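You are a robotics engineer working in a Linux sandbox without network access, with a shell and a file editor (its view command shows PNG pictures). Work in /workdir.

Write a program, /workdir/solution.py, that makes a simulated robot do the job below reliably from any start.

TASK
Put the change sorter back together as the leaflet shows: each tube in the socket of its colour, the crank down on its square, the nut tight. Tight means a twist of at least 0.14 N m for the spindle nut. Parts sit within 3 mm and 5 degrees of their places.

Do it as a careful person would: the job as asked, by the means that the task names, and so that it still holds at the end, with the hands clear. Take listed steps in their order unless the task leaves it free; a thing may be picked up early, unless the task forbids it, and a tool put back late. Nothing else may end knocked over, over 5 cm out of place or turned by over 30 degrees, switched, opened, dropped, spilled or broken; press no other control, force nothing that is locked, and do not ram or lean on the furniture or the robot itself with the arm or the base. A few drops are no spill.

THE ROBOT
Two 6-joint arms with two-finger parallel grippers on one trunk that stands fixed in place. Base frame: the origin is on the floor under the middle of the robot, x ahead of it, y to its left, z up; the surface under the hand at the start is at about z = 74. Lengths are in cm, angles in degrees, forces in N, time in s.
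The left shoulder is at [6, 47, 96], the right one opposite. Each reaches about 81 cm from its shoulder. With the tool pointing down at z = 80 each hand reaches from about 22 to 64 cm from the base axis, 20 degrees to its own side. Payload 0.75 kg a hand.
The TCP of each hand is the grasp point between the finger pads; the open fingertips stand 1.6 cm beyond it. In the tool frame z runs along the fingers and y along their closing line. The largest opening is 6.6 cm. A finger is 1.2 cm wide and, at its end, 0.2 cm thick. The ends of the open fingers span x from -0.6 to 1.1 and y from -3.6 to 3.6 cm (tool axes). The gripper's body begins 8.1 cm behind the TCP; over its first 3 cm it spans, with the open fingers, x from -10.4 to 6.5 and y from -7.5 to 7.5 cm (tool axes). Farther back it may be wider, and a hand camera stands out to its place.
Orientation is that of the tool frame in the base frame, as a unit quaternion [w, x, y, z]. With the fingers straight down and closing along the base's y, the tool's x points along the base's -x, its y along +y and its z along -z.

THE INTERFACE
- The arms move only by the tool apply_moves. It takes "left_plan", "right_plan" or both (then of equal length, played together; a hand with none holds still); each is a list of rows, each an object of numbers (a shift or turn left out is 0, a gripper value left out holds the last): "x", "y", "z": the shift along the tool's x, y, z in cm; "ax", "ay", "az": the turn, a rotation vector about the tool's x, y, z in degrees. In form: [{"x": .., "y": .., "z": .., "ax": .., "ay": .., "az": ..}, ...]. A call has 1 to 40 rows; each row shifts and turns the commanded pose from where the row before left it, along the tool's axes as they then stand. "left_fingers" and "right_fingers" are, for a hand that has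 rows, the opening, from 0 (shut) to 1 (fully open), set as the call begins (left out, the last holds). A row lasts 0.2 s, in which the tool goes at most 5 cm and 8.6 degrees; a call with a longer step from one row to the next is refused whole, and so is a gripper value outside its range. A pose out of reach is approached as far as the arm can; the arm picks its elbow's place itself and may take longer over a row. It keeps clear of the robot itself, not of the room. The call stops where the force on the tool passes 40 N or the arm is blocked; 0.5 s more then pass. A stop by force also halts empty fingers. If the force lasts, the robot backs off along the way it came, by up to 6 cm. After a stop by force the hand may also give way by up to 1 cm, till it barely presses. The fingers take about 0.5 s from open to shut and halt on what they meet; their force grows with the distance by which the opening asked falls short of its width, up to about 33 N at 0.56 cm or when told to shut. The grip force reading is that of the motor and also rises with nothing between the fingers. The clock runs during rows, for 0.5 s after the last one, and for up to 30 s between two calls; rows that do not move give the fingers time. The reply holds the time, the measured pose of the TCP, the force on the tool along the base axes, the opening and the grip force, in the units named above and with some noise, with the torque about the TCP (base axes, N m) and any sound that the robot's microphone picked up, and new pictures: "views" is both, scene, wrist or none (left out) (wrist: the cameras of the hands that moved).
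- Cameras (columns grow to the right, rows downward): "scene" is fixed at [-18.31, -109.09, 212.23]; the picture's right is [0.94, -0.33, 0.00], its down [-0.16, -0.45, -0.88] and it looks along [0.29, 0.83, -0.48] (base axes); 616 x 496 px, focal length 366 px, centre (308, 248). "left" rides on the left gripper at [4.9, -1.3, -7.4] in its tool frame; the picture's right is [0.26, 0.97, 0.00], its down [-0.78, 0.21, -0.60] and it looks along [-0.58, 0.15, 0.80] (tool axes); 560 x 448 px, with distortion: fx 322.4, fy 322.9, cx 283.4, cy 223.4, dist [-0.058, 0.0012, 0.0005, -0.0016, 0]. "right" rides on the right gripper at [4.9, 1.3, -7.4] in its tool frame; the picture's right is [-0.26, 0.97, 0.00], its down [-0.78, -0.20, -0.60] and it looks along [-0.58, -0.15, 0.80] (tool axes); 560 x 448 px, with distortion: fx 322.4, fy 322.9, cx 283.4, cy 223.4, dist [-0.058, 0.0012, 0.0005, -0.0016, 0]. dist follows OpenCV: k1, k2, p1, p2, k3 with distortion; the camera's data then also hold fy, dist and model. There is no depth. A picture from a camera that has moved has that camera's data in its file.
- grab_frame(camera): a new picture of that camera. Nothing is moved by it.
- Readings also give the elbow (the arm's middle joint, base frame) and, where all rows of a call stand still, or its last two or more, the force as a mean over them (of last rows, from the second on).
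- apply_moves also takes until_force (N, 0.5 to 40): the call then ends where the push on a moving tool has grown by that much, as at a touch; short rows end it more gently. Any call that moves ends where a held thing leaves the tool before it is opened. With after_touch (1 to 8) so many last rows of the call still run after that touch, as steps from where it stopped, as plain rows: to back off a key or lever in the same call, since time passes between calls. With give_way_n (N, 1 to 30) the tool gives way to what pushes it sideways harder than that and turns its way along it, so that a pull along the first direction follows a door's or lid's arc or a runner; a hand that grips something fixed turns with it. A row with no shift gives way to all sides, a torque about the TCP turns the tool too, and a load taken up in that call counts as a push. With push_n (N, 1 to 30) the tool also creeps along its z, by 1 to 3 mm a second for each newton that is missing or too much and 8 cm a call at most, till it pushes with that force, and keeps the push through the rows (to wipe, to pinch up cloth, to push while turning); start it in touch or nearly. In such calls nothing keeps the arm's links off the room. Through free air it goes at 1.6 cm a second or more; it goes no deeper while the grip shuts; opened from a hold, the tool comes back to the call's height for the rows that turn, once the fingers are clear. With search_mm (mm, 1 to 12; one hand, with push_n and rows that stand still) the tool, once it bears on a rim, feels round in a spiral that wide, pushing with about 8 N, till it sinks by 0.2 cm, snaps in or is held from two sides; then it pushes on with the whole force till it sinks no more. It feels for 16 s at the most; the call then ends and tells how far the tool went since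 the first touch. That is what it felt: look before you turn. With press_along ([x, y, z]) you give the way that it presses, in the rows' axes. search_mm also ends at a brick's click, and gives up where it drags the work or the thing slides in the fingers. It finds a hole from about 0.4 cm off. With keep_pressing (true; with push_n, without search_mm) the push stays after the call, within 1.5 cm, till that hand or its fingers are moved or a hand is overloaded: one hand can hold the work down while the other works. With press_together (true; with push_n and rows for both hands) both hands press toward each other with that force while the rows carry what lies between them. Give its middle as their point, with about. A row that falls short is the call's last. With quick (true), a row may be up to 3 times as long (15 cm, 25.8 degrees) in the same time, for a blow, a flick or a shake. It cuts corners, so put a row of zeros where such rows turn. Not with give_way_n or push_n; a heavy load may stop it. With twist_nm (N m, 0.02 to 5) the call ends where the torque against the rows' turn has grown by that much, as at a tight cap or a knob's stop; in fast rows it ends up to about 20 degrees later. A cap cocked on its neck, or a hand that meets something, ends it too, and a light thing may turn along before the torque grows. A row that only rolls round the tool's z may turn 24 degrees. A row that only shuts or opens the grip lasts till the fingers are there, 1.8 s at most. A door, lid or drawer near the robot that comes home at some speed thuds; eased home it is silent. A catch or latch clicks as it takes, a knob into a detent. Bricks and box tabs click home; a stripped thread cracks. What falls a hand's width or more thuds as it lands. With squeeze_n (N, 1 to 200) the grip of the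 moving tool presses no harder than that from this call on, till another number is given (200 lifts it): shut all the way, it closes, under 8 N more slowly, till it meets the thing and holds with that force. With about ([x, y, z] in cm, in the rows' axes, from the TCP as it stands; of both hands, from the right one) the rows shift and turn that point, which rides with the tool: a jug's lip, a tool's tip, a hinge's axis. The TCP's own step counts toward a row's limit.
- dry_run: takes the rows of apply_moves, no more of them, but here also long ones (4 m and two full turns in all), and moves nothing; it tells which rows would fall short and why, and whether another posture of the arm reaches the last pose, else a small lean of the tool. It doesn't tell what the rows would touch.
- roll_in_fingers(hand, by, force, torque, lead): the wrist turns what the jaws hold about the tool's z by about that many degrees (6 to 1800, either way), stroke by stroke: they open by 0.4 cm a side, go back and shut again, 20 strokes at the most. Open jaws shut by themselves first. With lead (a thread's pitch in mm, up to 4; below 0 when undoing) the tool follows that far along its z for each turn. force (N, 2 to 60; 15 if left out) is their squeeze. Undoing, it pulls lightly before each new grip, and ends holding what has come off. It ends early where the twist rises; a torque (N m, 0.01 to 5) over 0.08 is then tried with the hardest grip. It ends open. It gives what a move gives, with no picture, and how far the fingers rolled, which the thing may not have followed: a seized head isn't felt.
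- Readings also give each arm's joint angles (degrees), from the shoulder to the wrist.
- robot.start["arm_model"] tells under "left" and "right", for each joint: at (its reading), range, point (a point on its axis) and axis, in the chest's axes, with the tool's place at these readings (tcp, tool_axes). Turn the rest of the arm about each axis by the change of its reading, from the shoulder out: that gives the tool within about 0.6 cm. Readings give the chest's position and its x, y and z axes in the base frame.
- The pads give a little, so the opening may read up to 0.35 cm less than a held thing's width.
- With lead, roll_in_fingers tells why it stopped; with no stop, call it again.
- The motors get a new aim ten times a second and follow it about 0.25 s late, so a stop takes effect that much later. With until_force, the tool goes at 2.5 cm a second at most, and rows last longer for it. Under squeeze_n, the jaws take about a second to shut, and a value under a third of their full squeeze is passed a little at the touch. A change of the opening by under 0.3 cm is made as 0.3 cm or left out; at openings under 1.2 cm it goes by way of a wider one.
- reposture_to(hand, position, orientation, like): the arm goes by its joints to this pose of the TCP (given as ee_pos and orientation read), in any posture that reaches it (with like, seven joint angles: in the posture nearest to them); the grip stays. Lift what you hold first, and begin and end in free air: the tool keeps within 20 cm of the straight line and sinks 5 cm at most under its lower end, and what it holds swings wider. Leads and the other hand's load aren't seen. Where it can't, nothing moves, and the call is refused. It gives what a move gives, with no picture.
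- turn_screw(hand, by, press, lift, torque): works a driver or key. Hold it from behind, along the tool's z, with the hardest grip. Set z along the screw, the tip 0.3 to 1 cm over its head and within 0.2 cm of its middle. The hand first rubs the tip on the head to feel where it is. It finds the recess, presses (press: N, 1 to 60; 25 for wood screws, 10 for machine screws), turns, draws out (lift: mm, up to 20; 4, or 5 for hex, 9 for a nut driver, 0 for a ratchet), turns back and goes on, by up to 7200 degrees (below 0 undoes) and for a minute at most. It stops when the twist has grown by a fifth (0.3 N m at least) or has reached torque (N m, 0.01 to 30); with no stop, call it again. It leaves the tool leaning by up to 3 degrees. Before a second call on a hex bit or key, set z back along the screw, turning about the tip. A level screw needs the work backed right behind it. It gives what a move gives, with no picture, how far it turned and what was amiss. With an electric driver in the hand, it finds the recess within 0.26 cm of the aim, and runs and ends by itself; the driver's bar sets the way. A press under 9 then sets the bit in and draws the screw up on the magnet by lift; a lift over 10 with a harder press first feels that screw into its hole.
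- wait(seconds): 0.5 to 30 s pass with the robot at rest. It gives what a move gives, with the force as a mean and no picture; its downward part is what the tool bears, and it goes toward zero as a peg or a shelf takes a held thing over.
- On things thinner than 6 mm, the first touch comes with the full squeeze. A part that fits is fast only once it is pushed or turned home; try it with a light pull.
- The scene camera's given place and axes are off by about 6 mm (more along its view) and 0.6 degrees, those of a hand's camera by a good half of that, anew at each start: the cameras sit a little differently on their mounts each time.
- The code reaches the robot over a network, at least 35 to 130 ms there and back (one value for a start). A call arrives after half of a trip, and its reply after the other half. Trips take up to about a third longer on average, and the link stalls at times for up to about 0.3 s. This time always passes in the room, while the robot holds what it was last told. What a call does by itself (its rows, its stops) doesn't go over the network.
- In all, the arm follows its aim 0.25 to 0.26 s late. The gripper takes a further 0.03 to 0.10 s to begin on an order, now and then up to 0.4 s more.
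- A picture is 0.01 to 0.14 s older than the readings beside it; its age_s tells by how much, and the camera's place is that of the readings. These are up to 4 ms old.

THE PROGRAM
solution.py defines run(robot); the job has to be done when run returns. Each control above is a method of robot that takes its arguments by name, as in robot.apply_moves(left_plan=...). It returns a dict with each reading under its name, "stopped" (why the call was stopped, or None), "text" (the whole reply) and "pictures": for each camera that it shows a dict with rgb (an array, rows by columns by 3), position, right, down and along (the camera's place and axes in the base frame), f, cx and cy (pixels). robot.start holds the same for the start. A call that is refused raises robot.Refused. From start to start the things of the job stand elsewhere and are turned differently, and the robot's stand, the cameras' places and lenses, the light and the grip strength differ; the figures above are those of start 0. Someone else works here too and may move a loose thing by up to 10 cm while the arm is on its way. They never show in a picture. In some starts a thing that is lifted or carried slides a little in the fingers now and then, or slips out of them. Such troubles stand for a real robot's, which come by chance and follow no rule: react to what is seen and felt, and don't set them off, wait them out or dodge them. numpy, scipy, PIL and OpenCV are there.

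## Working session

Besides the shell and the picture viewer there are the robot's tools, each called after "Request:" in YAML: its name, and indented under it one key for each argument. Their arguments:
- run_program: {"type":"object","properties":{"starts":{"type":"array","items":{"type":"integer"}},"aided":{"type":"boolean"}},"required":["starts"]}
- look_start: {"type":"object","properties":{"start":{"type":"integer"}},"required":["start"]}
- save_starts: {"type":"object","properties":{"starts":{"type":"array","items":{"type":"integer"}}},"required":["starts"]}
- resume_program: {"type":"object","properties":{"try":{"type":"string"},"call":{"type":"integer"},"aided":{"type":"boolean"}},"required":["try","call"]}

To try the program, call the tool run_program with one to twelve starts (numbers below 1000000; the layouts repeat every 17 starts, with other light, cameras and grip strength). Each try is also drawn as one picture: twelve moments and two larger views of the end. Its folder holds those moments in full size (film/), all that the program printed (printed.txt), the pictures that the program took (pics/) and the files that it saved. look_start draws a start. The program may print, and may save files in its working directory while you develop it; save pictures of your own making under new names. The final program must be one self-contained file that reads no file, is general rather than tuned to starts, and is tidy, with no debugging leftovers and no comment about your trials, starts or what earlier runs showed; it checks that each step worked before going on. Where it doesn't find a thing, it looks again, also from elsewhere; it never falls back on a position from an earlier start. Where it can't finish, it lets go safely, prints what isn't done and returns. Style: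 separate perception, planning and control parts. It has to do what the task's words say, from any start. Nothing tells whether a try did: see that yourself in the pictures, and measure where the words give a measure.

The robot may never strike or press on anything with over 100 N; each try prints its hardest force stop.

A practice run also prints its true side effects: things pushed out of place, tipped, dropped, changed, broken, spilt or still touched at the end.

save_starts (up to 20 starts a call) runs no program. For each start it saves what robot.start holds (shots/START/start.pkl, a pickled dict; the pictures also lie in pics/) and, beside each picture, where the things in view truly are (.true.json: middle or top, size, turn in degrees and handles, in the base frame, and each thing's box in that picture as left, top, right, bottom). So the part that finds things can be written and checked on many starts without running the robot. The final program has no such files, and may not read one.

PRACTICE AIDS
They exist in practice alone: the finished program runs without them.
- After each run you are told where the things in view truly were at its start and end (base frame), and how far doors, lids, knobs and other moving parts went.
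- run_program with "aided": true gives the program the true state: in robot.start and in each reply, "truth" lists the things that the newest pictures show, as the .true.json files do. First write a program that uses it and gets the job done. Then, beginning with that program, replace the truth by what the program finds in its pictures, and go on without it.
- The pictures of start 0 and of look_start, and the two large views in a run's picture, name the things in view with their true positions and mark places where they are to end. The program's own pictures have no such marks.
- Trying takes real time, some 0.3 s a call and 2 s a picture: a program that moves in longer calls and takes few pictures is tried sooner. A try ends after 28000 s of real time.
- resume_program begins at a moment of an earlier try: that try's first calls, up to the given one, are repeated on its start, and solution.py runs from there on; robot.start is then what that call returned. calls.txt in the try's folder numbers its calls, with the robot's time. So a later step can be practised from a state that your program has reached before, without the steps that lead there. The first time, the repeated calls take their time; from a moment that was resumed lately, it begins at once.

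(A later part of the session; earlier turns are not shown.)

```bash
cd /workdir; ls; ls runs | tail -20; cat runs/066_start433/log.txt | tail -80
```

```text
dev
pics
runs
shots
solution.py
src
src_old1
src_old10
src_old11
src_old12
src_old13
src_old2
src_old3
src_old4
src_old5
src_old6
src_old7
src_old8
src_old9
start0
surveys
v
064_start420
064_start421
064_start422
064_start423
065_start424
065_start426
065_start427
065_start428
066_start429
066_start430
066_start431
066_start432
066_start433
066_start434
066_start435
066_start436
066_start437
066_start438
066_start439
066_start440
 62  151 CHECKPOINT done dime tube
 62  151 facing [56.64 -4.43] -112.43 0.47
 62  151 pick nickel tube left 3.72 lean 40 tip 0 base
 69  164 grip nickel tube 2.51 2.60 [0.00 0.00 -0.06 | 0.0 0.2 -0.0]
 71  167 station nickel tube base left 1.60 0.00
 76  181 CHECKPOINT hover nickel tube
 77  183 aimed nickel tube [-0.16 -0.04 1.44 | -2.2 5.5 -0.1]
 79  187 landed nickel tube 0 [0.16 0.01 0.20 | -0.0 0.6 -0.1] -0.83 True
 80  189 home nickel tube [0.22 0.02 0.05 | 0.1 -0.3 0.1]
 83  193 released nickel tube True [0.02 -0.02 -0.02 | 0.1 0.3 0.0] True
 83  193 CHECKPOINT done nickel tube
 83  193 facing [56.64 -4.47] -112.40 0.46
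 83  193 pick penny tube left 6.05 lean 35 tip 0 base
 90  207 grip penny tube 2.24 2.38 [-0.08 -0.00 0.01 | 0.0 -0.0 0.0]
 92  210 station penny tube base left 4.07 0.00
 97  224 CHECKPOINT hover penny tube
 98  227 aimed penny tube [0.23 -0.16 1.45 | -2.4 -5.8 -0.1]
100  230 landed penny tube 0 [-0.07 -0.02 0.32 | -0.2 -1.3 0.4] -0.71 True
101  232 home penny tube [-0.07 0.01 0.01 | 0.1 0.2 -0.0]
104  237 released penny tube True [-0.01 0.02 0.02 | 0.1 -0.5 -0.0] True
104  237 CHECKPOINT done penny tube
104  237 pick shield left 21.15 lean 50 tip 30 base
113  258 grip shield 0.30 0.40 [-0.12 -0.00 0.16 | 0.0 0.1 0.0]
115  260 station shield base left 6.17 0.00
117  268 slid shield -5.28 (0.6042154566744731, np.float64(0.12729189103500452), np.float32(0.27801615)) (0.6144859813084113, np.float64(0.4587939062733747), np.float32(0.88343394))
117  268 trouble the left hand cannot reach far enough
119  270 station shield base left inf 0.00
119  270 station shield stand left inf 0.00
122  282 slid shield -8.53 (0.26976744186046514, np.float64(0.5651150914478614), 0.6) (0.5854214123006833, np.float64(0.6935203905974974), np.float32(0.83618605))
122  282 trouble the left hand cannot reach far enough
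124  284 station shield base left inf 0.00
124  284 station shield stand left inf 0.00
126  291 trouble the left hand cannot reach far enough
128  293 station shield stand left inf 0.00
128  293 station shield stand left inf 0.00
130  296 trouble the left hand cannot reach far enough
132  299 station shield stand left inf 0.00
132  299 station shield stand left inf 0.00
134  302 trouble the left hand cannot reach far enough
136  304 station shield stand left inf 0.00
136  304 station shield stand left inf 0.00
138  308 trouble the left hand cannot reach far enough
140  310 station shield stand left inf 0.00
140  310 station shield stand left inf 0.00
142  313 trouble the left hand cannot reach far enough
144  316 station shield stand left inf 0.00
144  316 station shield stand left inf 0.00
146  319 trouble the left hand cannot reach far enough
148  321 station shield stand left inf 0.00
148  321 station shield stand left inf 0.00
150  324 trouble the left hand cannot reach far enough
152  326 station shield stand left inf 0.00
152  326 station shield stand left inf 0.00
154  330 slid shield 2.43 (0.5700934579439252, np.float64(0.15259385346282686), np.float32(0.6974284)) (0.4726775956284153, np.float64(0.6615586324729869), np.float32(1.0))
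154  330 trouble the left hand cannot reach far enough
156  332 station shield stand left inf 0.00
156  332 station shield stand left inf 0.00
158  335 trouble the left hand cannot reach far enough
160  338 station shield stand left inf 0.00
160  338 station shield stand left inf 0.00
162  341 trouble the left hand cannot reach far enough
164  344 station shield stand left inf 0.00
164  344 station shield stand left inf 0.00
166  347 trouble the left hand cannot reach far enough
168  350 station shield stand left inf 0.00
168  350 station shield stand left inf 0.00
170  353 trouble the left hand cannot reach far enough
172  356 station shield stand left inf 0.00
172  356 station shield stand left inf 0.00
174  359 trouble the left hand cannot reach far enough
176  362 station shield stand left inf 0.00
176  362 station shield stand left inf 0.00
178  365 trouble the left hand cannot reach far enough
182  370 station shield stand left inf 0.00
182  370 station shield stand left inf 0.00
186  376 station shield stand left inf 0.00
186  376 station shield stand left inf 0.00
190  381 station shield stand left inf 0.00
190  381 station shield stand left inf 0.00
192  384 UNDONE ['shield', 'rail', 'bowl', 'disc', 'crank', 'nut']
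```

```bash
cd /workdir; cat src/j_assembly.py
```

```text
# =============================================================================
# Control: the steps of the job
# =============================================================================

class Assembly:
    """Takes each part to its seat, in the leaflet's order."""

    ATTEMPTS, TRIES_TO_A_GRASP = 16, 3
    SHIELD_TIPS = np.arange(-48, 49, 6)

    def __init__(self, bench):
        self.bench, self.world = bench, bench.world

    def prepare(self):
        for arm in self.bench.arms.values():
            arm.take_over()
        self.bench.look(*HANDS)
        self.bench.survey()
        self.bench.front = min(self.bench.points_on(name, 200)[:, 0].min() for name in PARTS)

    def is_seated(self, name, seat):
        """Whether a part is, as last seen, down on a seat all round."""
        if not (self.world.knows(name) and self.world.knows(seat.host)) or self.world.holders[name] in HANDS:
            return False
        part, offset = PARTS[name], inverse(seat.pose) @ self.world.pose(name, seat.host)
        offset = shift(z=np.clip(-offset[2, 3], 0, seat.thread)) @ offset
        level = part.key[1][2]
        points = [(0, 0, level), *product(*zip(part.shape.low[:2], part.shape.high[:2]), [level])]
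        moves = transform(offset, np.array(points)) - points
        return (np.abs(moves[:, 2]).max() < 0.4 and np.linalg.norm(moves[0]) < 0.5
                and abs(wrap(yaw_of(offset), seat.turns)) < 10)

    def plan(self, name, failures):
        """The transfer that takes a part to its seat, or nearer to it, after these grasps have failed."""
        bench, world, seat = self.bench, self.world, SEATS[name]
        part, pose, obstacles = shunning(PARTS[name], failures), world.pose(name), bench.obstacles(without=[name])
        linkages, fallen = world.linkages.values(), lean_of(pose) > FALLEN
        any_way = part._replace(grasps=[*part.grasps, *part.righting.grasps])
        if name == 'disc':
            seat = looking_ahead(linkages, world.pose(seat.host), seat, PARTS['crank'], SEATS['crank'])
        task = pose, world.pose(seat.host), seat, obstacles
        if name == 'shield':
            task = linkages, any_way if fallen else part, *task, self.SHIELD_TIPS
            direct = plan_transfer(*task)
            if direct.cost < 25:
                return direct
            best = cheapest([direct, plan_passing(*task)])
            if best.hand is None and fallen:
                return plan_transfer(*task[:3], world.pose('stand'), STAND_SEAT, *task[5:])
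            return best
        direct = plan_transfer(linkages, part, *task)
        if direct.cost < 9 and not fallen:
            return direct
        detour = NO_TRANSFER if fallen else plan_relay(linkages, part, *task, bench.random)
        if detour.hand is None and (fallen or direct.hand is None):
            detour = plan_righting(linkages, any_way, pose, obstacles, bench.random)
        return detour if detour.cost + 3 * (not fallen) < direct.cost else direct

    def take_hold(self, name, transfer):
        """Shuts the fingers on a part; returns its pose in the hand."""
        bench, world, hand, grasp = self.bench, self.world, transfer.hand, transfer.grasp
        arm, linkage, holder = bench.arms[hand], world.linkages[hand], world.holders[name]
        note('pick', name, hand, transfer.cost, 'lean %.0f tip %.0f' % (180 - lean_of(grasp.pose), transfer.tip), transfer.seat and transfer.seat.host)

        def taken():
            return world.pose(name) @ transfer.offset @ tipping(grasp, transfer.tip)

        def tool(back):
            return taken() @ grasp.pose @ shift(z=-back)

        def check(seen):
            if not seen:
                raise Trouble(f'the {name} is not where it was')
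            costs = station_costs(linkage, [grasp], taken()[None], LIFT, bench.obstacles(without=[name]), leeway=0.2)
            if np.isinf(costs):
                raise Trouble(f'the {name} has been moved')

        postures = linkage.solve(np.array([tool(APPROACH), tool(0)]))
        if holder not in HANDS:
            bench.make_way(hand, postures)
        if not bench.travel(hand, postures[0], grasp.opening, holder not in HANDS):
            raise Trouble(f'no way to the {name}')
        seen = name in bench.look(hand)
        bench.vision.misses[name] += not seen
        check(seen)
        bench.glide(hand, tool(3.5))
        bench.look(hand)
        check(not bench.vision.misses[name])
        bench.settle(hand, tool(1.0), 0.15, tries=2)
        bench.glide(hand, tool(0), 0.4, learn=False)
        miss = pose_twist(inverse(world.pose(hand)) @ tool(0)) * [1, 0, 1, 0, 1, 0]
        if transfer.tip:
            if lean_of(world.pose(name)) > FALLEN:
                arm.shut(10)
            x, y, z = ((world.pose(name) @ transfer.offset - taken()) @ grasp.hinge)[:3, 3]
            bench.glide(hand, shift(x, y, max(z, 0)) @ tool(0), 0.5, learn=False)
        arm.shut()
        note('grip', name, arm.opening, grasp.width, miss)
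        if not max(grasp.width - 0.6, 0.08) < arm.opening < grasp.width + 0.35:
            bench.vision.misses[name] += 1
            raise Trouble(f'the fingers missed the {name}')
        return twist_pose(miss) @ inverse(grasp.pose)

    def pick(self, name, transfer):
        """Takes hold of a part and lifts it clear."""
        bench, world, hand, grasp = self.bench, self.world, transfer.hand, transfer.grasp
        holder = world.holders[name]
        world.put(name, hand, self.take_hold(name, transfer), 0)
        pivot = adjoint(shift(*grasp.pose[:3, 3]))
        world.loosen(name, world.play(name, 0.15, 0.04) + pivot @ covariance(0, (0, 0, PARTS[name].swivel)) @ pivot.T)
        if holder in HANDS:
            bench.arms[holder].set_fingers(grasp.opening)
            bench.back_off(holder)
        else:
            way = world.pose(name) @ grasp.hinge if transfer.tip else np.eye(4)
            bench.glide(hand, shift(*LIFT * way[:3, 2]) @ world.pose(hand), 1.0)
        bench.look(hand)

    def pass_on(self, name, meeting, transfer):
        """Holds a part out at this pose, where the other hand takes it."""
        giver = self.world.holders[name]
        if not self.bench.travel(giver, self.world.linkages[giver].solve(meeting @ self.world.pose(giver, name))):
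            raise Trouble(f'no way to pass the {name} on')
        self.bench.look(giver)
        self.pick(name, transfer)

    def deliver(self, name, seat):
        """Takes a held part to a seat; if its grasp is no good for that, back to the table."""
        delivery = Delivery(self.bench, name, seat)
        if np.isinf(delivery.cost):
            delivery = Delivery(self.bench, name, self.parking(name))
        delivery.approach()
        checkpoint('hover ' + name)
        try:
            delivery.insert()
        except Trouble as trouble:
            note('trouble in seat', trouble)
            if self.grips(delivery.hand, name):
                delivery.rise_to(rise_over(delivery.seat))
                raise
        delivery.release()
        self.confirm(delivery)

    def confirm(self, delivery):
        """Looks, if need be from several sides, whether a part has gone into its place."""
        bench, name = self.bench, delivery.name
        seen = name in bench.look(*delivery.cameras)
        for hand in (delivery.hand, OTHER_HAND[delivery.hand], delivery.hand):
            note('released', name, seen, pose_twist(delivery.offset()), self.is_seated(name, delivery.seat))
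            if seen and (delivery.seat.host == 'table' or self.is_seated(name, delivery.seat)):
                return
            delivery.expect(0.5)
            seen = bench.inspect(hand, name)
        if not seen:
            bench.vision.lose(name)

    def parking(self, name):
        """A seat where a held part can be left."""
        if name == 'shield':
            return STAND_SEAT
        part, obstacles = PARTS[name], self.bench.obstacles(without=[name])
        seats = table_seats(part, (*part.righting.tilts, *part.righting.sides), obstacles, self.bench.random, 20)
        linkage = self.world.linkages[self.world.holders[name]]
        parked = plan_set_down(linkage, grasp_on(self.world, name), seats, obstacles)
        if np.isinf(parked.cost):
            raise Trouble(f'no room to set the {name} down')
        return parked.seat

    def grips(self, hand, name):
        thinnest = min(grasp.width for grasp in (*PARTS[name].grasps, *PARTS[name].righting.grasps))
        return self.bench.arms[hand].opening > max(thinnest - 0.6, 0.08)

    def recover(self):
        """Brings the hands, and what is known of them, back to a safe state."""
        bench, world = self.bench, self.world
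        for hand, arm in bench.arms.items():
            arm.hold()
            for name in bench.held(hand):
                if not self.grips(hand, name):
                    bench.vision.lose(name)
            room = bench.obstacles().arm_clearance(world.linkages[hand], arm.joints, bench.carried(hand))
            if room < 1.5 and not bench.held(hand):
                arm.set_fingers(min(arm.opening + 1.0, FULL_OPENING))
                bench.back_off(hand)

    def drag(self, drag):
        """Draws the base along by one of its posts."""
        bench, world, hand = self.bench, self.world, drag.transfer.hand
        bench.make_way(hand, world.linkages[hand].solve(drag.places @ drag.transfer.grasp.pose))
        self.take_hold('base', drag.transfer)
        grip = world.pose(hand, 'base')
        try:
            if gap(world.pose('base'), drag.places[0])[0] > 0.8:
                raise Trouble('the base has been moved')
            tools = world.pose('base') @ inverse(drag.places[0]) @ drag.places @ grip
            bench.arms[hand].follow(bench.reach(hand, tools), learn=False)
            note('dragged', pose_twist(inverse(tools[-1]) @ world.pose(hand)), bench.arms[hand].reply[hand + '_force'])
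            bench.glide(hand, world.pose(hand), learn=False)
        finally:
            world.put('base', 'table', upright(world.pose(hand) @ inverse(grip)), on_table(1.0, 5))
            bench.arms[hand].set_fingers(drag.transfer.grasp.opening)
            bench.back_off(hand)
        if not bench.inspect(hand, 'base'):
            bench.vision.lose('base')
        note('base', world.knows('base') and pose_twist(inverse(drag.places[-1]) @ world.pose('base')))

    def clear_away(self, name, places):
        """Moves a part to a spot on the table that the base does not pass on its way through these places."""
        obstacles = self.bench.obstacles(without=[name])
        # Hung under the table, the base takes up the spots and hinders no hand.
        obstacles.bodies += [(PARTS['base'].shape, place @ DOWN) for place in places[::-3]]
        transfer = plan_righting(self.world.linkages.values(), PARTS[name], self.world.pose(name),
                                 obstacles, self.bench.random)
        if transfer.hand is None:
            raise Trouble(f'no room for the {name}')
        self.pick(name, transfer)
        self.deliver(name, transfer.seat)

    def load(self):
        """The base and the parts on it, by name, as bodies in its frame."""
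        return {name: (PARTS[name].shape, self.world.pose(name, 'base')) for name in self.world.parts()
                if 'base' in (name, self.world.holders[name])}

    def move_base(self, ease):
        """Draws the base nearer and round if this measure of its pose is below 0."""
        bench, world = self.bench, self.world
        for _ in range(self.ATTEMPTS):
            try:
                bench.survey()
                note('facing', world.pose('base')[:2, 3], yaw_of(world.pose('base')), ease(world.pose('base')))
                if ease(world.pose('base')) > 0:
                    return
                for name in bench.held('left') + bench.held('right'):
                    self.deliver(name, self.parking(name))
                bench.survey()
                load = self.load()
                loose = {name: (PARTS[name].shape, world.pose(name)) for name in SEATS if name not in (*load, 'shield')}
                drag = plan_drag(world.linkages.values(), world.pose('base'), ease, load.values(), loose,
                                 bench.obstacles(without=[*load, *loose]))
                if drag.places is None:
                    return
                if drag.blockers:
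                    self.clear_away(drag.blockers[0], drag.places)
                else:
                    self.drag(drag)
            except Trouble as trouble:
                print(f'While moving the base: {trouble}.')
                note('trouble', trouble)
                self.recover()

    def bring_within_reach(self, name):
        """Looks again at a part that offers no grasp and, if it lies on the base, moves the base for it."""
        bench, world, part = self.bench, self.world, PARTS[name]
        hand = 'left' if world.pose(name)[1, 3] > 0 else 'right'
        if not any(bench.inspect(hand, name) for _ in range(2)):
            return bench.vision.lose(name)
        middle = transform(world.pose(name, 'base'), part.shape.centre[None])[0]
        if (np.abs(middle) < PARTS['base'].shape.high).all() and 'rail' not in bench.vision.fitted:
            world.hand_over(name, 'base', 0)
            others = Obstacles(0, [body for other, body in self.load().items() if other != name])
            self.move_base(ease_of_rider(world.linkages.values(), part, world.pose(name, 'base'), others))

    def find_square(self):
        """Looks how the disc stands, since it turns freely on the spindle."""
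        bench, world = self.bench, self.world
        points = transform(world.pose('disc'), HUB_SQUARE.samples)
        hands = sorted(HANDS, key=lambda hand: np.linalg.norm(world.pose(hand)[:3, 3] - points[0]))
        for hand, may_stay in zip([*hands[:1], *hands], (True, False, False)):
            if bench.view(hand, points, np.ones(len(points)), NEAR_VIEW._replace(may_stay=may_stay)):
                bench.look(hand)
                if bench.vision.find_square(bench.pictures[0]):
                    return

    def refit_tubes(self):
        """Sets in again any tube that has been knocked in its socket, for as long as the rail is not on."""
        bench, vision = self.bench, self.bench.vision
        for name in TUBES:
            if (name in vision.fitted and self.world.holders.get('rail') != 'base' and vision.misses[name]
                    and not any(bench.inspect(hand, name) for hand in HANDS) and vision.misses[name] > 1):
                print(f'The {name} is no longer in its place.')
                del vision.fitted[name]
                vision.lose(name)
                self.fit(name)

    def fit(self, name):
        """Works on a part, from wherever it is found to be, until it is seen in its seat."""
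        bench, world, seat, tries, failures = self.bench, self.world, SEATS[name], 0, []
        for _ in range(self.ATTEMPTS):
            try:
                if not any(map(bench.held, HANDS)):
                    self.refit_tubes()
                bench.survey()
                if self.is_seated(name, SEATS[name]):
                    world.hand_over(name, SEATS[name].host, 0)
                    if SEATS[name].thread:
                        Tightening(bench).run()
                    bench.vision.fitted[name] = world.pose(name, 'base')
                    return
                if name in TUBES:
                    self.move_base(ease_of_seats)
                if world.holders[name] not in HANDS:
                    if name == 'crank':
                        self.find_square()
                    transfer = self.plan(name, failures)
                    if transfer.hand is None:
                        self.bring_within_reach(name)
                        raise Trouble('there was no grasp for it')
                    seat, tries = transfer.seat, 0
                    failures.append(transfer.grasp)
                    self.pick(name, transfer)
                    failures.clear()
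                    if transfer.passing:
                        self.pass_on(name, *transfer.passing)
                if tries:
                    world.unsettle(0.3)
                tries += 1
                self.deliver(name, seat if tries <= self.TRIES_TO_A_GRASP else self.parking(name))
            except Trouble as trouble:
                print(f'While fitting the {name}: {trouble}.')
                note('trouble', trouble)
                self.recover()
        raise Defeat(f'the {name} could not be fitted')

    def centre_crank(self):
        """Puts the crank square on the disc again if it has been turned since it was fitted."""
        turned = yaw_of(inverse(self.bench.vision.fitted['crank']) @ self.world.pose('crank', 'base'))
        note('crank turned', turned)
        for _ in range(3 if abs(turned) > 2 else 0):
            try:
                self.bench.survey()
                return Centring(self.bench).run()
            except Trouble as trouble:
                print(f'While centring the crank: {trouble}.')
                self.recover()

    def withdraw(self):
        """Sets down what the hands still hold, and takes them clear of the work."""
        self.bench.wary = False
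        for _ in range(3):
            try:
                self.recover()
                for hand in HANDS:
                    for name in self.bench.held(hand):
                        self.deliver(name, self.parking(name))
                if all([self.bench.rest(hand) for hand in HANDS]):
                    return
            except Trouble as trouble:
                print(f'While clearing the hands: {trouble}.')

    def run(self):
        """Does the job as far as it can; returns the parts that are not fitted."""
        pending = list(SEATS)
        try:
            self.prepare()
            checkpoint('surveyed')
            self.move_base(ease_of_seats)
            pending[:len(TUBES)] = plan_order(self.world.linkages.values(), self.world.pose('base'))
            for name in list(pending):
                self.fit(name)
                pending.remove(name)
                checkpoint('done ' + name)
            self.centre_crank()
            for hand in HANDS:
                self.bench.inspect(hand, 'base')
        except (Trouble, Defeat) as reason:
            print(f'Stopped: {reason}.')
        self.withdraw()
        return [name for name, seat in SEATS.items()
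                if name in pending or self.bench.vision.misses[name] > 2 or not self.is_seated(name, seat)]


def run(robot):
    undone = Assembly(Workbench(robot)).run()
    print('Not done: ' + ', '.join(undone) + '.' if undone else 'The change sorter is together and its nut is tight.')
```

```bash
cd /workdir; cat src/g_workbench.py src/h_delivery.py
```

```text
# =============================================================================
# Control: both arms, with their cameras, among the parts
# =============================================================================

class Workbench:
    """Looks, and moves either hand clear of everything that is known to be on the table."""

    LEAFLET = Shape(9, Box((70, 100), (-60, 18), (0, 27), GLASS))
    SURVEY_VIEWS = 36

    def __init__(self, robot):
        self.robot = robot
        self.world = World(robot.start)
        self.vision = Vision(self.world, robot.start)
        self.arms = {hand: Arm(robot, hand, self.world.read) for hand in HANDS}
        self.random = np.random.default_rng(1)
        self.pictures = []
        self.front = -np.inf    # the least x to which the table is known to reach
        self.wary = True        # whether to keep above wherever a missing part might stand

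    def held(self, hand):
        return [name for name in self.world.parts() if self.world.holders[name] == hand]

    def held_points(self, hand):
        """Points, in the tool's axes, all over what a hand holds."""
        points = [transform(self.world.pose(name, hand), PARTS[name].shape.samples) for name in self.held(hand)]
        return np.vstack([np.zeros((0, 3)), *points])

    def missing(self):
        return [name for name in PARTS if not self.world.knows(name)]

    def obstacles(self, hand=None, without=(), ahead=()):
        """What may be in the way of a hand, with the postures ahead of the other; with no hand, the things alone."""
        world, table = self.world, self.world.pose('table')
        bodies = [(PARTS[name].shape, world.pose(name)) for name in world.parts()
                  if name not in without and world.holders[name] != hand]
        bodies += [(self.LEAFLET, table), (PLINTH, np.eye(4))]
        if self.missing() and self.wary:
            height = max(PARTS[name].shape.high[2] for name in self.missing()) + 0.5
            bodies.append((Shape(9, Box((17, 95), (-70, 70), (0, height), GLASS)), table))
            bodies += [(Shape(9, Box(*zip(PARTS[name].shape.low, PARTS[name].shape.high), GLASS)), pose)
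                       for name, pose in self.vision.last_poses.items() if name in self.missing()]
        balls = None
        if hand:
            other = OTHER_HAND[hand]
            postures = np.vstack([world.joints[other], *ahead])
            centres, radii = world.linkages[other].balls(postures, hand_balls(world.openings[other], coarse=True))
            balls = np.concatenate(centres), np.tile(radii, len(postures))
        return Obstacles(table[2, 3], bodies, balls, self.front)

    def carried(self, hand, opening=None):
        """Balls, in the tool's axes, that cover a hand and what it holds."""
        fingers = hand_balls(max(opening or 0, self.world.openings[hand]))
        return np.vstack([fingers, np.pad(self.held_points(hand), [(0, 0), (0, 1)], constant_values=0.2)])

    def look(self, *hands):
        """Takes and reads pictures; returns the names of the parts that were seen."""
        reply = self.robot.apply_moves(views='wrist', **{hand + '_plan': [{}] for hand in hands})
        for arm in self.arms.values():
            arm.note(reply)
        for name in self.held('left') + self.held('right'):
            self.world.loosen(name, self.world.play(name, 0.04))
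        self.pictures = [self.vision.develop(hand, reply['pictures'][hand]) for hand in hands]
        if self.vision.rough:
            return self.vision.get_bearings(reply, self.pictures)
        return self.vision.update(self.pictures)

    def make_way(self, hand, postures):
        """Sends the other arm to rest if it is near any of these postures."""
        if self.crowded(hand, postures):
            self.rest(OTHER_HAND[hand])

    def crowded(self, hand, joints):
        other_arm = Obstacles(0, [], self.obstacles(hand).balls)
        return other_arm.arm_clearance(self.world.linkages[hand], joints, self.carried(hand)).min() < 1.0

    def travel(self, hand, goal, opening=None, yield_way=True):
        """Takes an arm round the obstacles to these joint angles; tells if there was a way."""
        arm, linkage = self.arms[hand], self.world.linkages[hand]
        route = None
        if not self.crowded(hand, goal):
            route = plan_route(linkage, arm.joints, goal, self.carried(hand, opening), self.obstacles(hand))
        if route is None:
            return yield_way and self.rest(OTHER_HAND[hand]) and self.travel(hand, goal, opening, False)
        path = []
        for leg, (first, second) in enumerate(zip([arm.joints, *route], route)):
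            if np.abs(second - first).max() > 0.01:
                line = linkage.line(first, second, 2.2 if leg in (0, len(route) - 1) else 4.2, 7.4)
                path += [(first + line[0]) / 2, *line[:-1], (np.vstack([first, line])[-2] + second) / 2, second]
        fingers = {} if opening is None or self.held(hand) else {hand + '_fingers': opening / FULL_OPENING}
        arm.follow(path or [goal], **fingers)
        return True

    def rest(self, hand):
        return self.travel(hand, resting_joints(self.world.linkages[hand]), yield_way=False)

    def line_to(self, hand, pose, step):
        """Joint angles that take a tool straight to a pose."""
        start = self.world.pose(hand)
        twist = pose_twist(inverse(start) @ pose)
        count = int(np.max(np.divide(gap(start, pose), [step, 3 * step]))) + 1
        return self.reach(hand, np.array([start @ twist_pose(twist * (i + 1) / count) for i in range(count)]))

    def reach(self, hand, tools, tolerance=0.4):
        """Joint angles that bring a tool this near to each of the poses."""
        linkage = self.world.linkages[hand]
        path = np.clip(linkage.solve(tools, JOINT_LOW[2]), JOINT_LOW - 4, JOINT_HIGH + 1)
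        if np.linalg.norm((linkage.tool(path) - tools)[..., :3, 3], axis=-1).max() > tolerance:
            raise Trouble(f'the {hand} hand cannot reach far enough')
        return path

    def back_off(self, hand):
        """Draws a hand back along its fingers, or as nearly so as it can."""
        tools = self.world.pose(hand) @ shift(z=-np.arange(1, APPROACH + 0.1))
        self.arms[hand].follow(self.reach(hand, tools, np.inf))

    def glide(self, hand, pose, step=1.5, **options):
        self.arms[hand].follow(self.line_to(hand, pose, step), **options)

    def settle(self, hand, pose, tolerance, point=(0, 0, 0), tries=3):
        """Glides to a pose, and corrects until a point of the tool is near enough its place."""
        for _ in range(tries):
            self.glide(hand, pose)
            if gap(pose @ shift(*point), self.world.pose(hand) @ shift(*point))[0] < tolerance:
                break

    def view(self, hand, points, weights, style, across=None, opening=FULL_OPENING, ahead=()):
        """Brings a hand's camera to where it sees the points; tells if it got there."""
        here = self.arms[hand].joints
        views = plan_view(self.world.linkages[hand], here, self.vision.lenses[hand], self.held_points(hand),
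                          points, weights, style, self.obstacles(hand, ahead=ahead), self.random, across)
        return any(np.allclose(joints, here) or self.travel(hand, joints, opening, False) for joints in views)

    def points_on(self, name, count):
        points = transform(self.world.pose(name), PARTS[name].shape.samples)
        return points[::len(points) // count + 1]

    def inspect(self, hand, name, style=CLOSE_VIEW):
        """Looks closely at a part; tells if it was seen."""
        points = self.points_on(name, 80)
        return self.view(hand, points, np.ones(len(points)), style) and name in self.look(hand)

    def coverage(self, picture, spots):
        """How well, from 0 to 1, a picture would show a part that stood on each of the spots."""
        camera = self.world.pose(picture.hand + ' camera')
        local = transform(inverse(camera), np.array([spots, spots + [0, 0, 5]]))
        ranges = np.linalg.norm(local[0], axis=1)
        return (picture.lens.sees(local, picture.cover, 25).all(0) * np.minimum(45 / ranges, 1) ** 2
                * (camera[2, 3] - spots[:, 2] > 0.66 * ranges) * ~self.obstacles().hides(spots, camera[:3, 3]))

    def lose_missed(self):
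        """Gives up the places of parts that are no longer seen there; of a holder before what it holds."""
        world, vision = self.world, self.vision
        for name in world.parts():
            if (world.knows(name) and vision.misses[name] >= 2 and name not in vision.fitted
                    and world.holders[name] not in HANDS):
                vision.lose(name)

    def survey(self):
        """Looks over the table from changing places until every part on it is accounted for."""
        spots = TABLE_SPOTS + [0, 0, TABLE_LEVEL + 1.5]
        spots = spots[self.LEAFLET.distance(TABLE_SPOTS) > 0]
        coverage = np.zeros(len(spots))
        for count in range(self.SURVEY_VIEWS):
            self.lose_missed()
            if not (self.vision.rough or self.missing()):
                return
            points, weights, style, across = spots, 0.3 ** coverage, SURVEY_VIEW, None
            for name, pose in self.vision.last_poses.items():
                if name in self.missing():
                    weights = np.where(np.linalg.norm(spots[:, :2] - pose[:2, 3], axis=1) < 14,
                                       13 * 0.3 ** coverage, weights)
            for search in list(self.vision.searches.values())[:count % 9 < 6 and self.world.knows('base')]:
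                points = transform(self.world.pose('table'), search.likely_places(200))
                weights, style = np.ones(len(points)), SEARCH_VIEW
                across = self.world.pose(self.pictures[0].hand + ' camera')[:3, 3]
            shares = {hand: weights * np.interp(points[:, 1] * SIDE[hand], [-16, 0], [1e-6, 1]) for hand in HANDS}
            if count % 3 == 0:
                hand = max(HANDS, key=lambda hand: shares[hand].sum() / (5 if self.held(hand) else 1))
                self.rest(OTHER_HAND[hand])
            self.view(hand, points, shares[hand], style, across, FULL_OPENING - 1.2 * (count % 2))
            self.look(hand)
            coverage += self.coverage(self.pictures[0], spots)
            if points is spots:
                coverage += 0.15 * shares[hand] / shares[hand].max()
        raise Defeat('not found: ' + ', '.join(self.missing()))


# =============================================================================
# Control: setting a part into its seat
# =============================================================================

def grasp_on(world, name):
    """The grasp by which a part is now held."""
    hand = world.holders[name]
    return Grasp(world.pose(hand, name), world.openings[hand], FULL_OPENING, 0)


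class Station:
    """A hand at work on a part over its seat, with the other camera watching. Heights count from the seat."""

    def __init__(self, bench, name, seat, grasps):
        """Chooses the best of each hand's grasps, and of the seat's equal places."""
        self.bench, self.world, self.name, self.seat = bench, bench.world, name, seat
        choices = []
        for hand, options in grasps.items():
            costs, spans = seat_costs(self.world.linkages[hand], options, self.world.pose(seat.host), seat,
                                      bench.obstacles(without=[name]), leeway=0.3)
            choices += [(costs[i, j], hand, options[i], spans[i, j], j) for i, j in enumerate(costs.argmin(1))]
        self.cost, self.hand, self.grasp, self.span, index = min(choices, key=lambda choice: choice[0] + choice[2].cost)
        self.place = equivalents(seat.pose, seat.turns)[index]
        self.arm, self.linkage = bench.arms[self.hand], self.world.linkages[self.hand]
        self.cameras = (self.hand,) if seat.host == 'table' else HANDS
        note('station', name, seat.host, self.hand, self.cost, self.span)

    def frame(self):
        return self.world.pose(self.seat.host) @ self.place

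    def grip(self):
        """The pose of the tool in the part's frame."""
        return self.grasp.pose

    def tool_at(self, height, aside=np.eye(4)):
        """The pose of the tool that holds the part at this height, and so far from over its place."""
        return self.frame() @ shift(z=height) @ aside @ self.seat.stance @ self.grip()

    def offset(self):
        """The part's pose, seen from its place."""
        return inverse(self.frame()) @ self.world.pose(self.name) @ inverse(self.seat.stance)

    def height(self):
        return self.offset()[2, 3]

    def ahead(self):
        """Postures that the arm is going to take."""
        low = self.tool_at(self.seat.slide, turn('z', -np.arange(0, self.span + 1, 15)))
        return self.linkage.solve(np.array([self.tool_at(rise_over(self.seat)), *low, *(low @ shift(z=-APPROACH))]))

    def watch(self):
        """Brings the other camera to where it sees the seat and the part, most of all its outer ends."""
        if self.seat.host == 'table':
            return
        own, base = PARTS[self.name].shape.samples, self.bench.points_on('base', 90)
        radii = np.linalg.norm(own[:, :2], axis=1)
        own = own[self.bench.random.choice(len(own), 50, p=radii ** 8 / (radii ** 8).sum())]
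        own = transform(self.frame() @ shift(z=self.seat.ledges[-1].height + 0.5), own)
        nearness = 1 / (3 + np.linalg.norm(base - self.frame()[:3, 3], axis=1)) ** 2
        weights = np.r_[np.full(len(own), 1 / len(own)), nearness / nearness.sum()]
        self.bench.view(OTHER_HAND[self.hand], np.vstack([own, base]), weights, SIDE_VIEW,
                        self.world.pose(self.hand + ' camera')[:3, 3], ahead=self.ahead())

    def look(self, slide):
        """Looks at the part and the base, which a slide of that length may have nudged."""
        self.world.loosen('base', on_table(slide / 3, slide))
        self.bench.look(*self.cameras)
        if self.bench.vision.misses['base'] >= 2:
            raise Trouble('the base is not where it was')


class Delivery(Station):
    """Takes a held part to a seat and sets it in."""

    # The way past a ledge: the share of its lead (or draw), the height over it, the share of its tilt, the press in N.
    LANDING = [(1, 0.2, 1, 0), (1, 0, 1, 0), (0.3, -0.05, 1, 0.4), (-0.3, -0.1, 1, 0.7), (-0.7, -0.1, 1, 0.7),
               (-1, -0.1, 1, 0.7), (-1, -0.15, 1, 0.8), (-0.5, -0.2, 0.5, 0.8), (0, -0.3, 0, 0.8)]
    TRIES = 8

    def __init__(self, bench, name, seat):
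        super().__init__(bench, name, seat, {bench.world.holders[name]: [grasp_on(bench.world, name)]})

    def grip(self):
        return self.world.pose(self.hand, self.name)

    def is_past(self, ledge):
        corners = transform(self.offset(), np.pad(ledge.corners, [(0, 0), (0, 1)]))
        return corners[:, 2].max() < ledge.height - 0.25

    def look(self, slide):
        """Looks at the part, which may have slid that far in the fingers."""
        self.world.loosen(self.name, self.world.play(self.name, slide, slide / 4))
        super().look(slide)

    def pressing(self, tool, force):
        """Joint angles at which the tool presses the part down with this force."""
        joints = self.bench.reach(self.hand, tool)
        return joints + force * self.linkage.bend(joints, self.world.pose(self.name)[:3, 3])

    def approach(self):
        """Carries the part over its seat and brings the other camera to watch."""
        bench, hover = self.bench, rise_over(self.seat)
        stops = self.linkage.solve(np.array([self.tool_at(hover + rise) for rise in np.arange(HOVER, 11)]))
        room = bench.obstacles(without=[self.name]).arm_clearance(self.linkage, stops, bench.carried(self.hand))
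        bench.make_way(self.hand, self.ahead())
        best = (np.minimum(room, OPEN_ROOM + 0.3) - 9 * (joint_margin(stops) < 0)).argmax()
        if not bench.travel(self.hand, stops[best]):
            raise Trouble(f'no way to the seat of the {self.name}')
        self.watch()
        self.look(0.1)
        bench.glide(self.hand, self.tool_at(hover))
        self.look(0.03)

    def lower(self, height):
        """Lets the part down along its guides, a stretch at a time."""
        while self.height() > height + 2.4:
            before = self.height()
            self.bench.glide(self.hand, self.tool_at(max(before - 2.4, height + 1.0)), 0.5, learn=False)
            self.look(0.08)
            note('lower', self.name, pose_twist(self.offset()))
            if self.height() > before - 0.3:
                raise Trouble(f'the {self.name} jams')

    def land(self, ledge):
        """Feels the part past a ledge: its low edge goes in first and is drawn against its side."""
        bench, turns = self.bench, self.seat.turns
        ways = turn('z', np.arange(turns / 2, 360, turns))[:, :3, 0]
        outward = ways[(ways @ inverse(self.frame())[:3] @ np.r_[SHOULDER[self.hand], 1]).argmin()] * (ledge.tilt != 0)
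        for attempt in range(self.TRIES):
            stray = twist_pose(bench.random.normal(size=6) * min(attempt, 4) * [0.035, 0.035, 0, 0, 0, 0.006])

            def tool(share, rise, tilt):
                lead = share * (ledge.lead if share > 0 else ledge.draw)
                swing = lead / ledge.lead * ledge.swing * (-1) ** attempt
                turning = tilt * ledge.tilt * np.cross(outward, [0, 0, 1]) + [0, 0, swing]
                aside = twist_pose(np.r_[lead * outward, np.radians(turning)])
                return self.tool_at(ledge.height + rise, stray @ aside)

            bench.settle(self.hand, tool(1, 0.5, 1), 0.15, self.world.pose(self.name, self.hand)[:3, 3], 2)
            note('aimed', self.name, pose_twist(self.offset()))
            self.arm.follow([self.pressing(tool(*row[:3]), row[3]) for row in self.LANDING], learn=False)
            self.look(0.08)
            note('landed', self.name, attempt, pose_twist(self.offset()), self.height() - ledge.height, self.is_past(ledge))
            if self.is_past(ledge):
                return
            self.rise_to(ledge.height + 0.8)
            self.look(0.05)
        raise Trouble(f'the {self.name} does not go in')

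    def insert(self):
        """Takes the part past each ledge and down to its seat."""
        for ledge in self.seat.ledges:
            if not self.is_past(ledge):
                self.lower(ledge.height)
                self.land(ledge)
        self.lower(self.seat.slide)
        home = self.tool_at(min(self.seat.slide, self.height()))
        self.arm.follow([*self.bench.line_to(self.hand, home, 0.5), self.pressing(home, 0.6)], learn=False)
        note('home', self.name, pose_twist(self.offset()))
        if self.seat.thread:
            self.start_thread()

    def start_thread(self):
        """Gives the nut a first stroke, pressing it down, and tries with a light pull whether it has caught."""
        self.arm.shut(8)
        turns = turn('z', -np.linspace(0, self.span, int(self.span / 4)))
        self.arm.follow([self.pressing(tool, 1.5) for tool in self.tool_at(0, turns)], learn=False)
        sunk = self.height() < -0.35
        self.bench.glide(self.hand, self.tool_at(0.8, turns[-1]), 0.4, learn=False)
        self.look(0.15)
        note('pulled', pose_twist(self.offset()), sunk)
        if self.is_past(self.seat.ledges[0]):
            return self.bench.glide(self.hand, self.tool_at(self.height(), turns[-1]), learn=False)
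        if sunk:        # the nut slides over the thread only when it is upside down
            self.rise_to(rise_over(self.seat))
            over = about(PARTS[self.name].shape.centre, turn('x', 180))
            self.world.put(self.name, self.hand, self.world.pose(self.name, self.hand) @ over, covariance(0.1, 2))
        raise Trouble('the thread has not caught')

    def release(self):
        """Lets go of the part and draws the hand back."""
        self.place = self.place @ turn('z', yaw_of(self.offset()))
        self.arm.set_fingers(release_opening(self.arm.opening) + 0.2)
        self.expect(max(self.height(), 0))
        self.bench.back_off(self.hand)

    def expect(self, drop=0.0):
        """Takes it that the part has gone into its place from this height."""
        if self.seat.host == 'table':
            tilt = lean_of(self.seat.stance)
            pose = self.place @ self.seat.stance if tilt > FALLEN else self.place
            self.world.put(self.name, 'table', pose, on_table(0.3 + min(tilt / 50, 1), 3 + min(tilt / 5, 10), pose))
        else:
            self.world.put(self.name, self.seat.host, self.place,
                           covariance((0.05, 0.05, 0.12 + drop / 3), (0.8, 0.8, 2)))
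        self.bench.vision.misses[self.name] = 0

    def rise_to(self, height):
        rise = max(height - self.height(), 0.5)
        self.bench.glide(self.hand, shift(z=rise) @ self.world.pose(self.hand), 0.6, learn=False)
```

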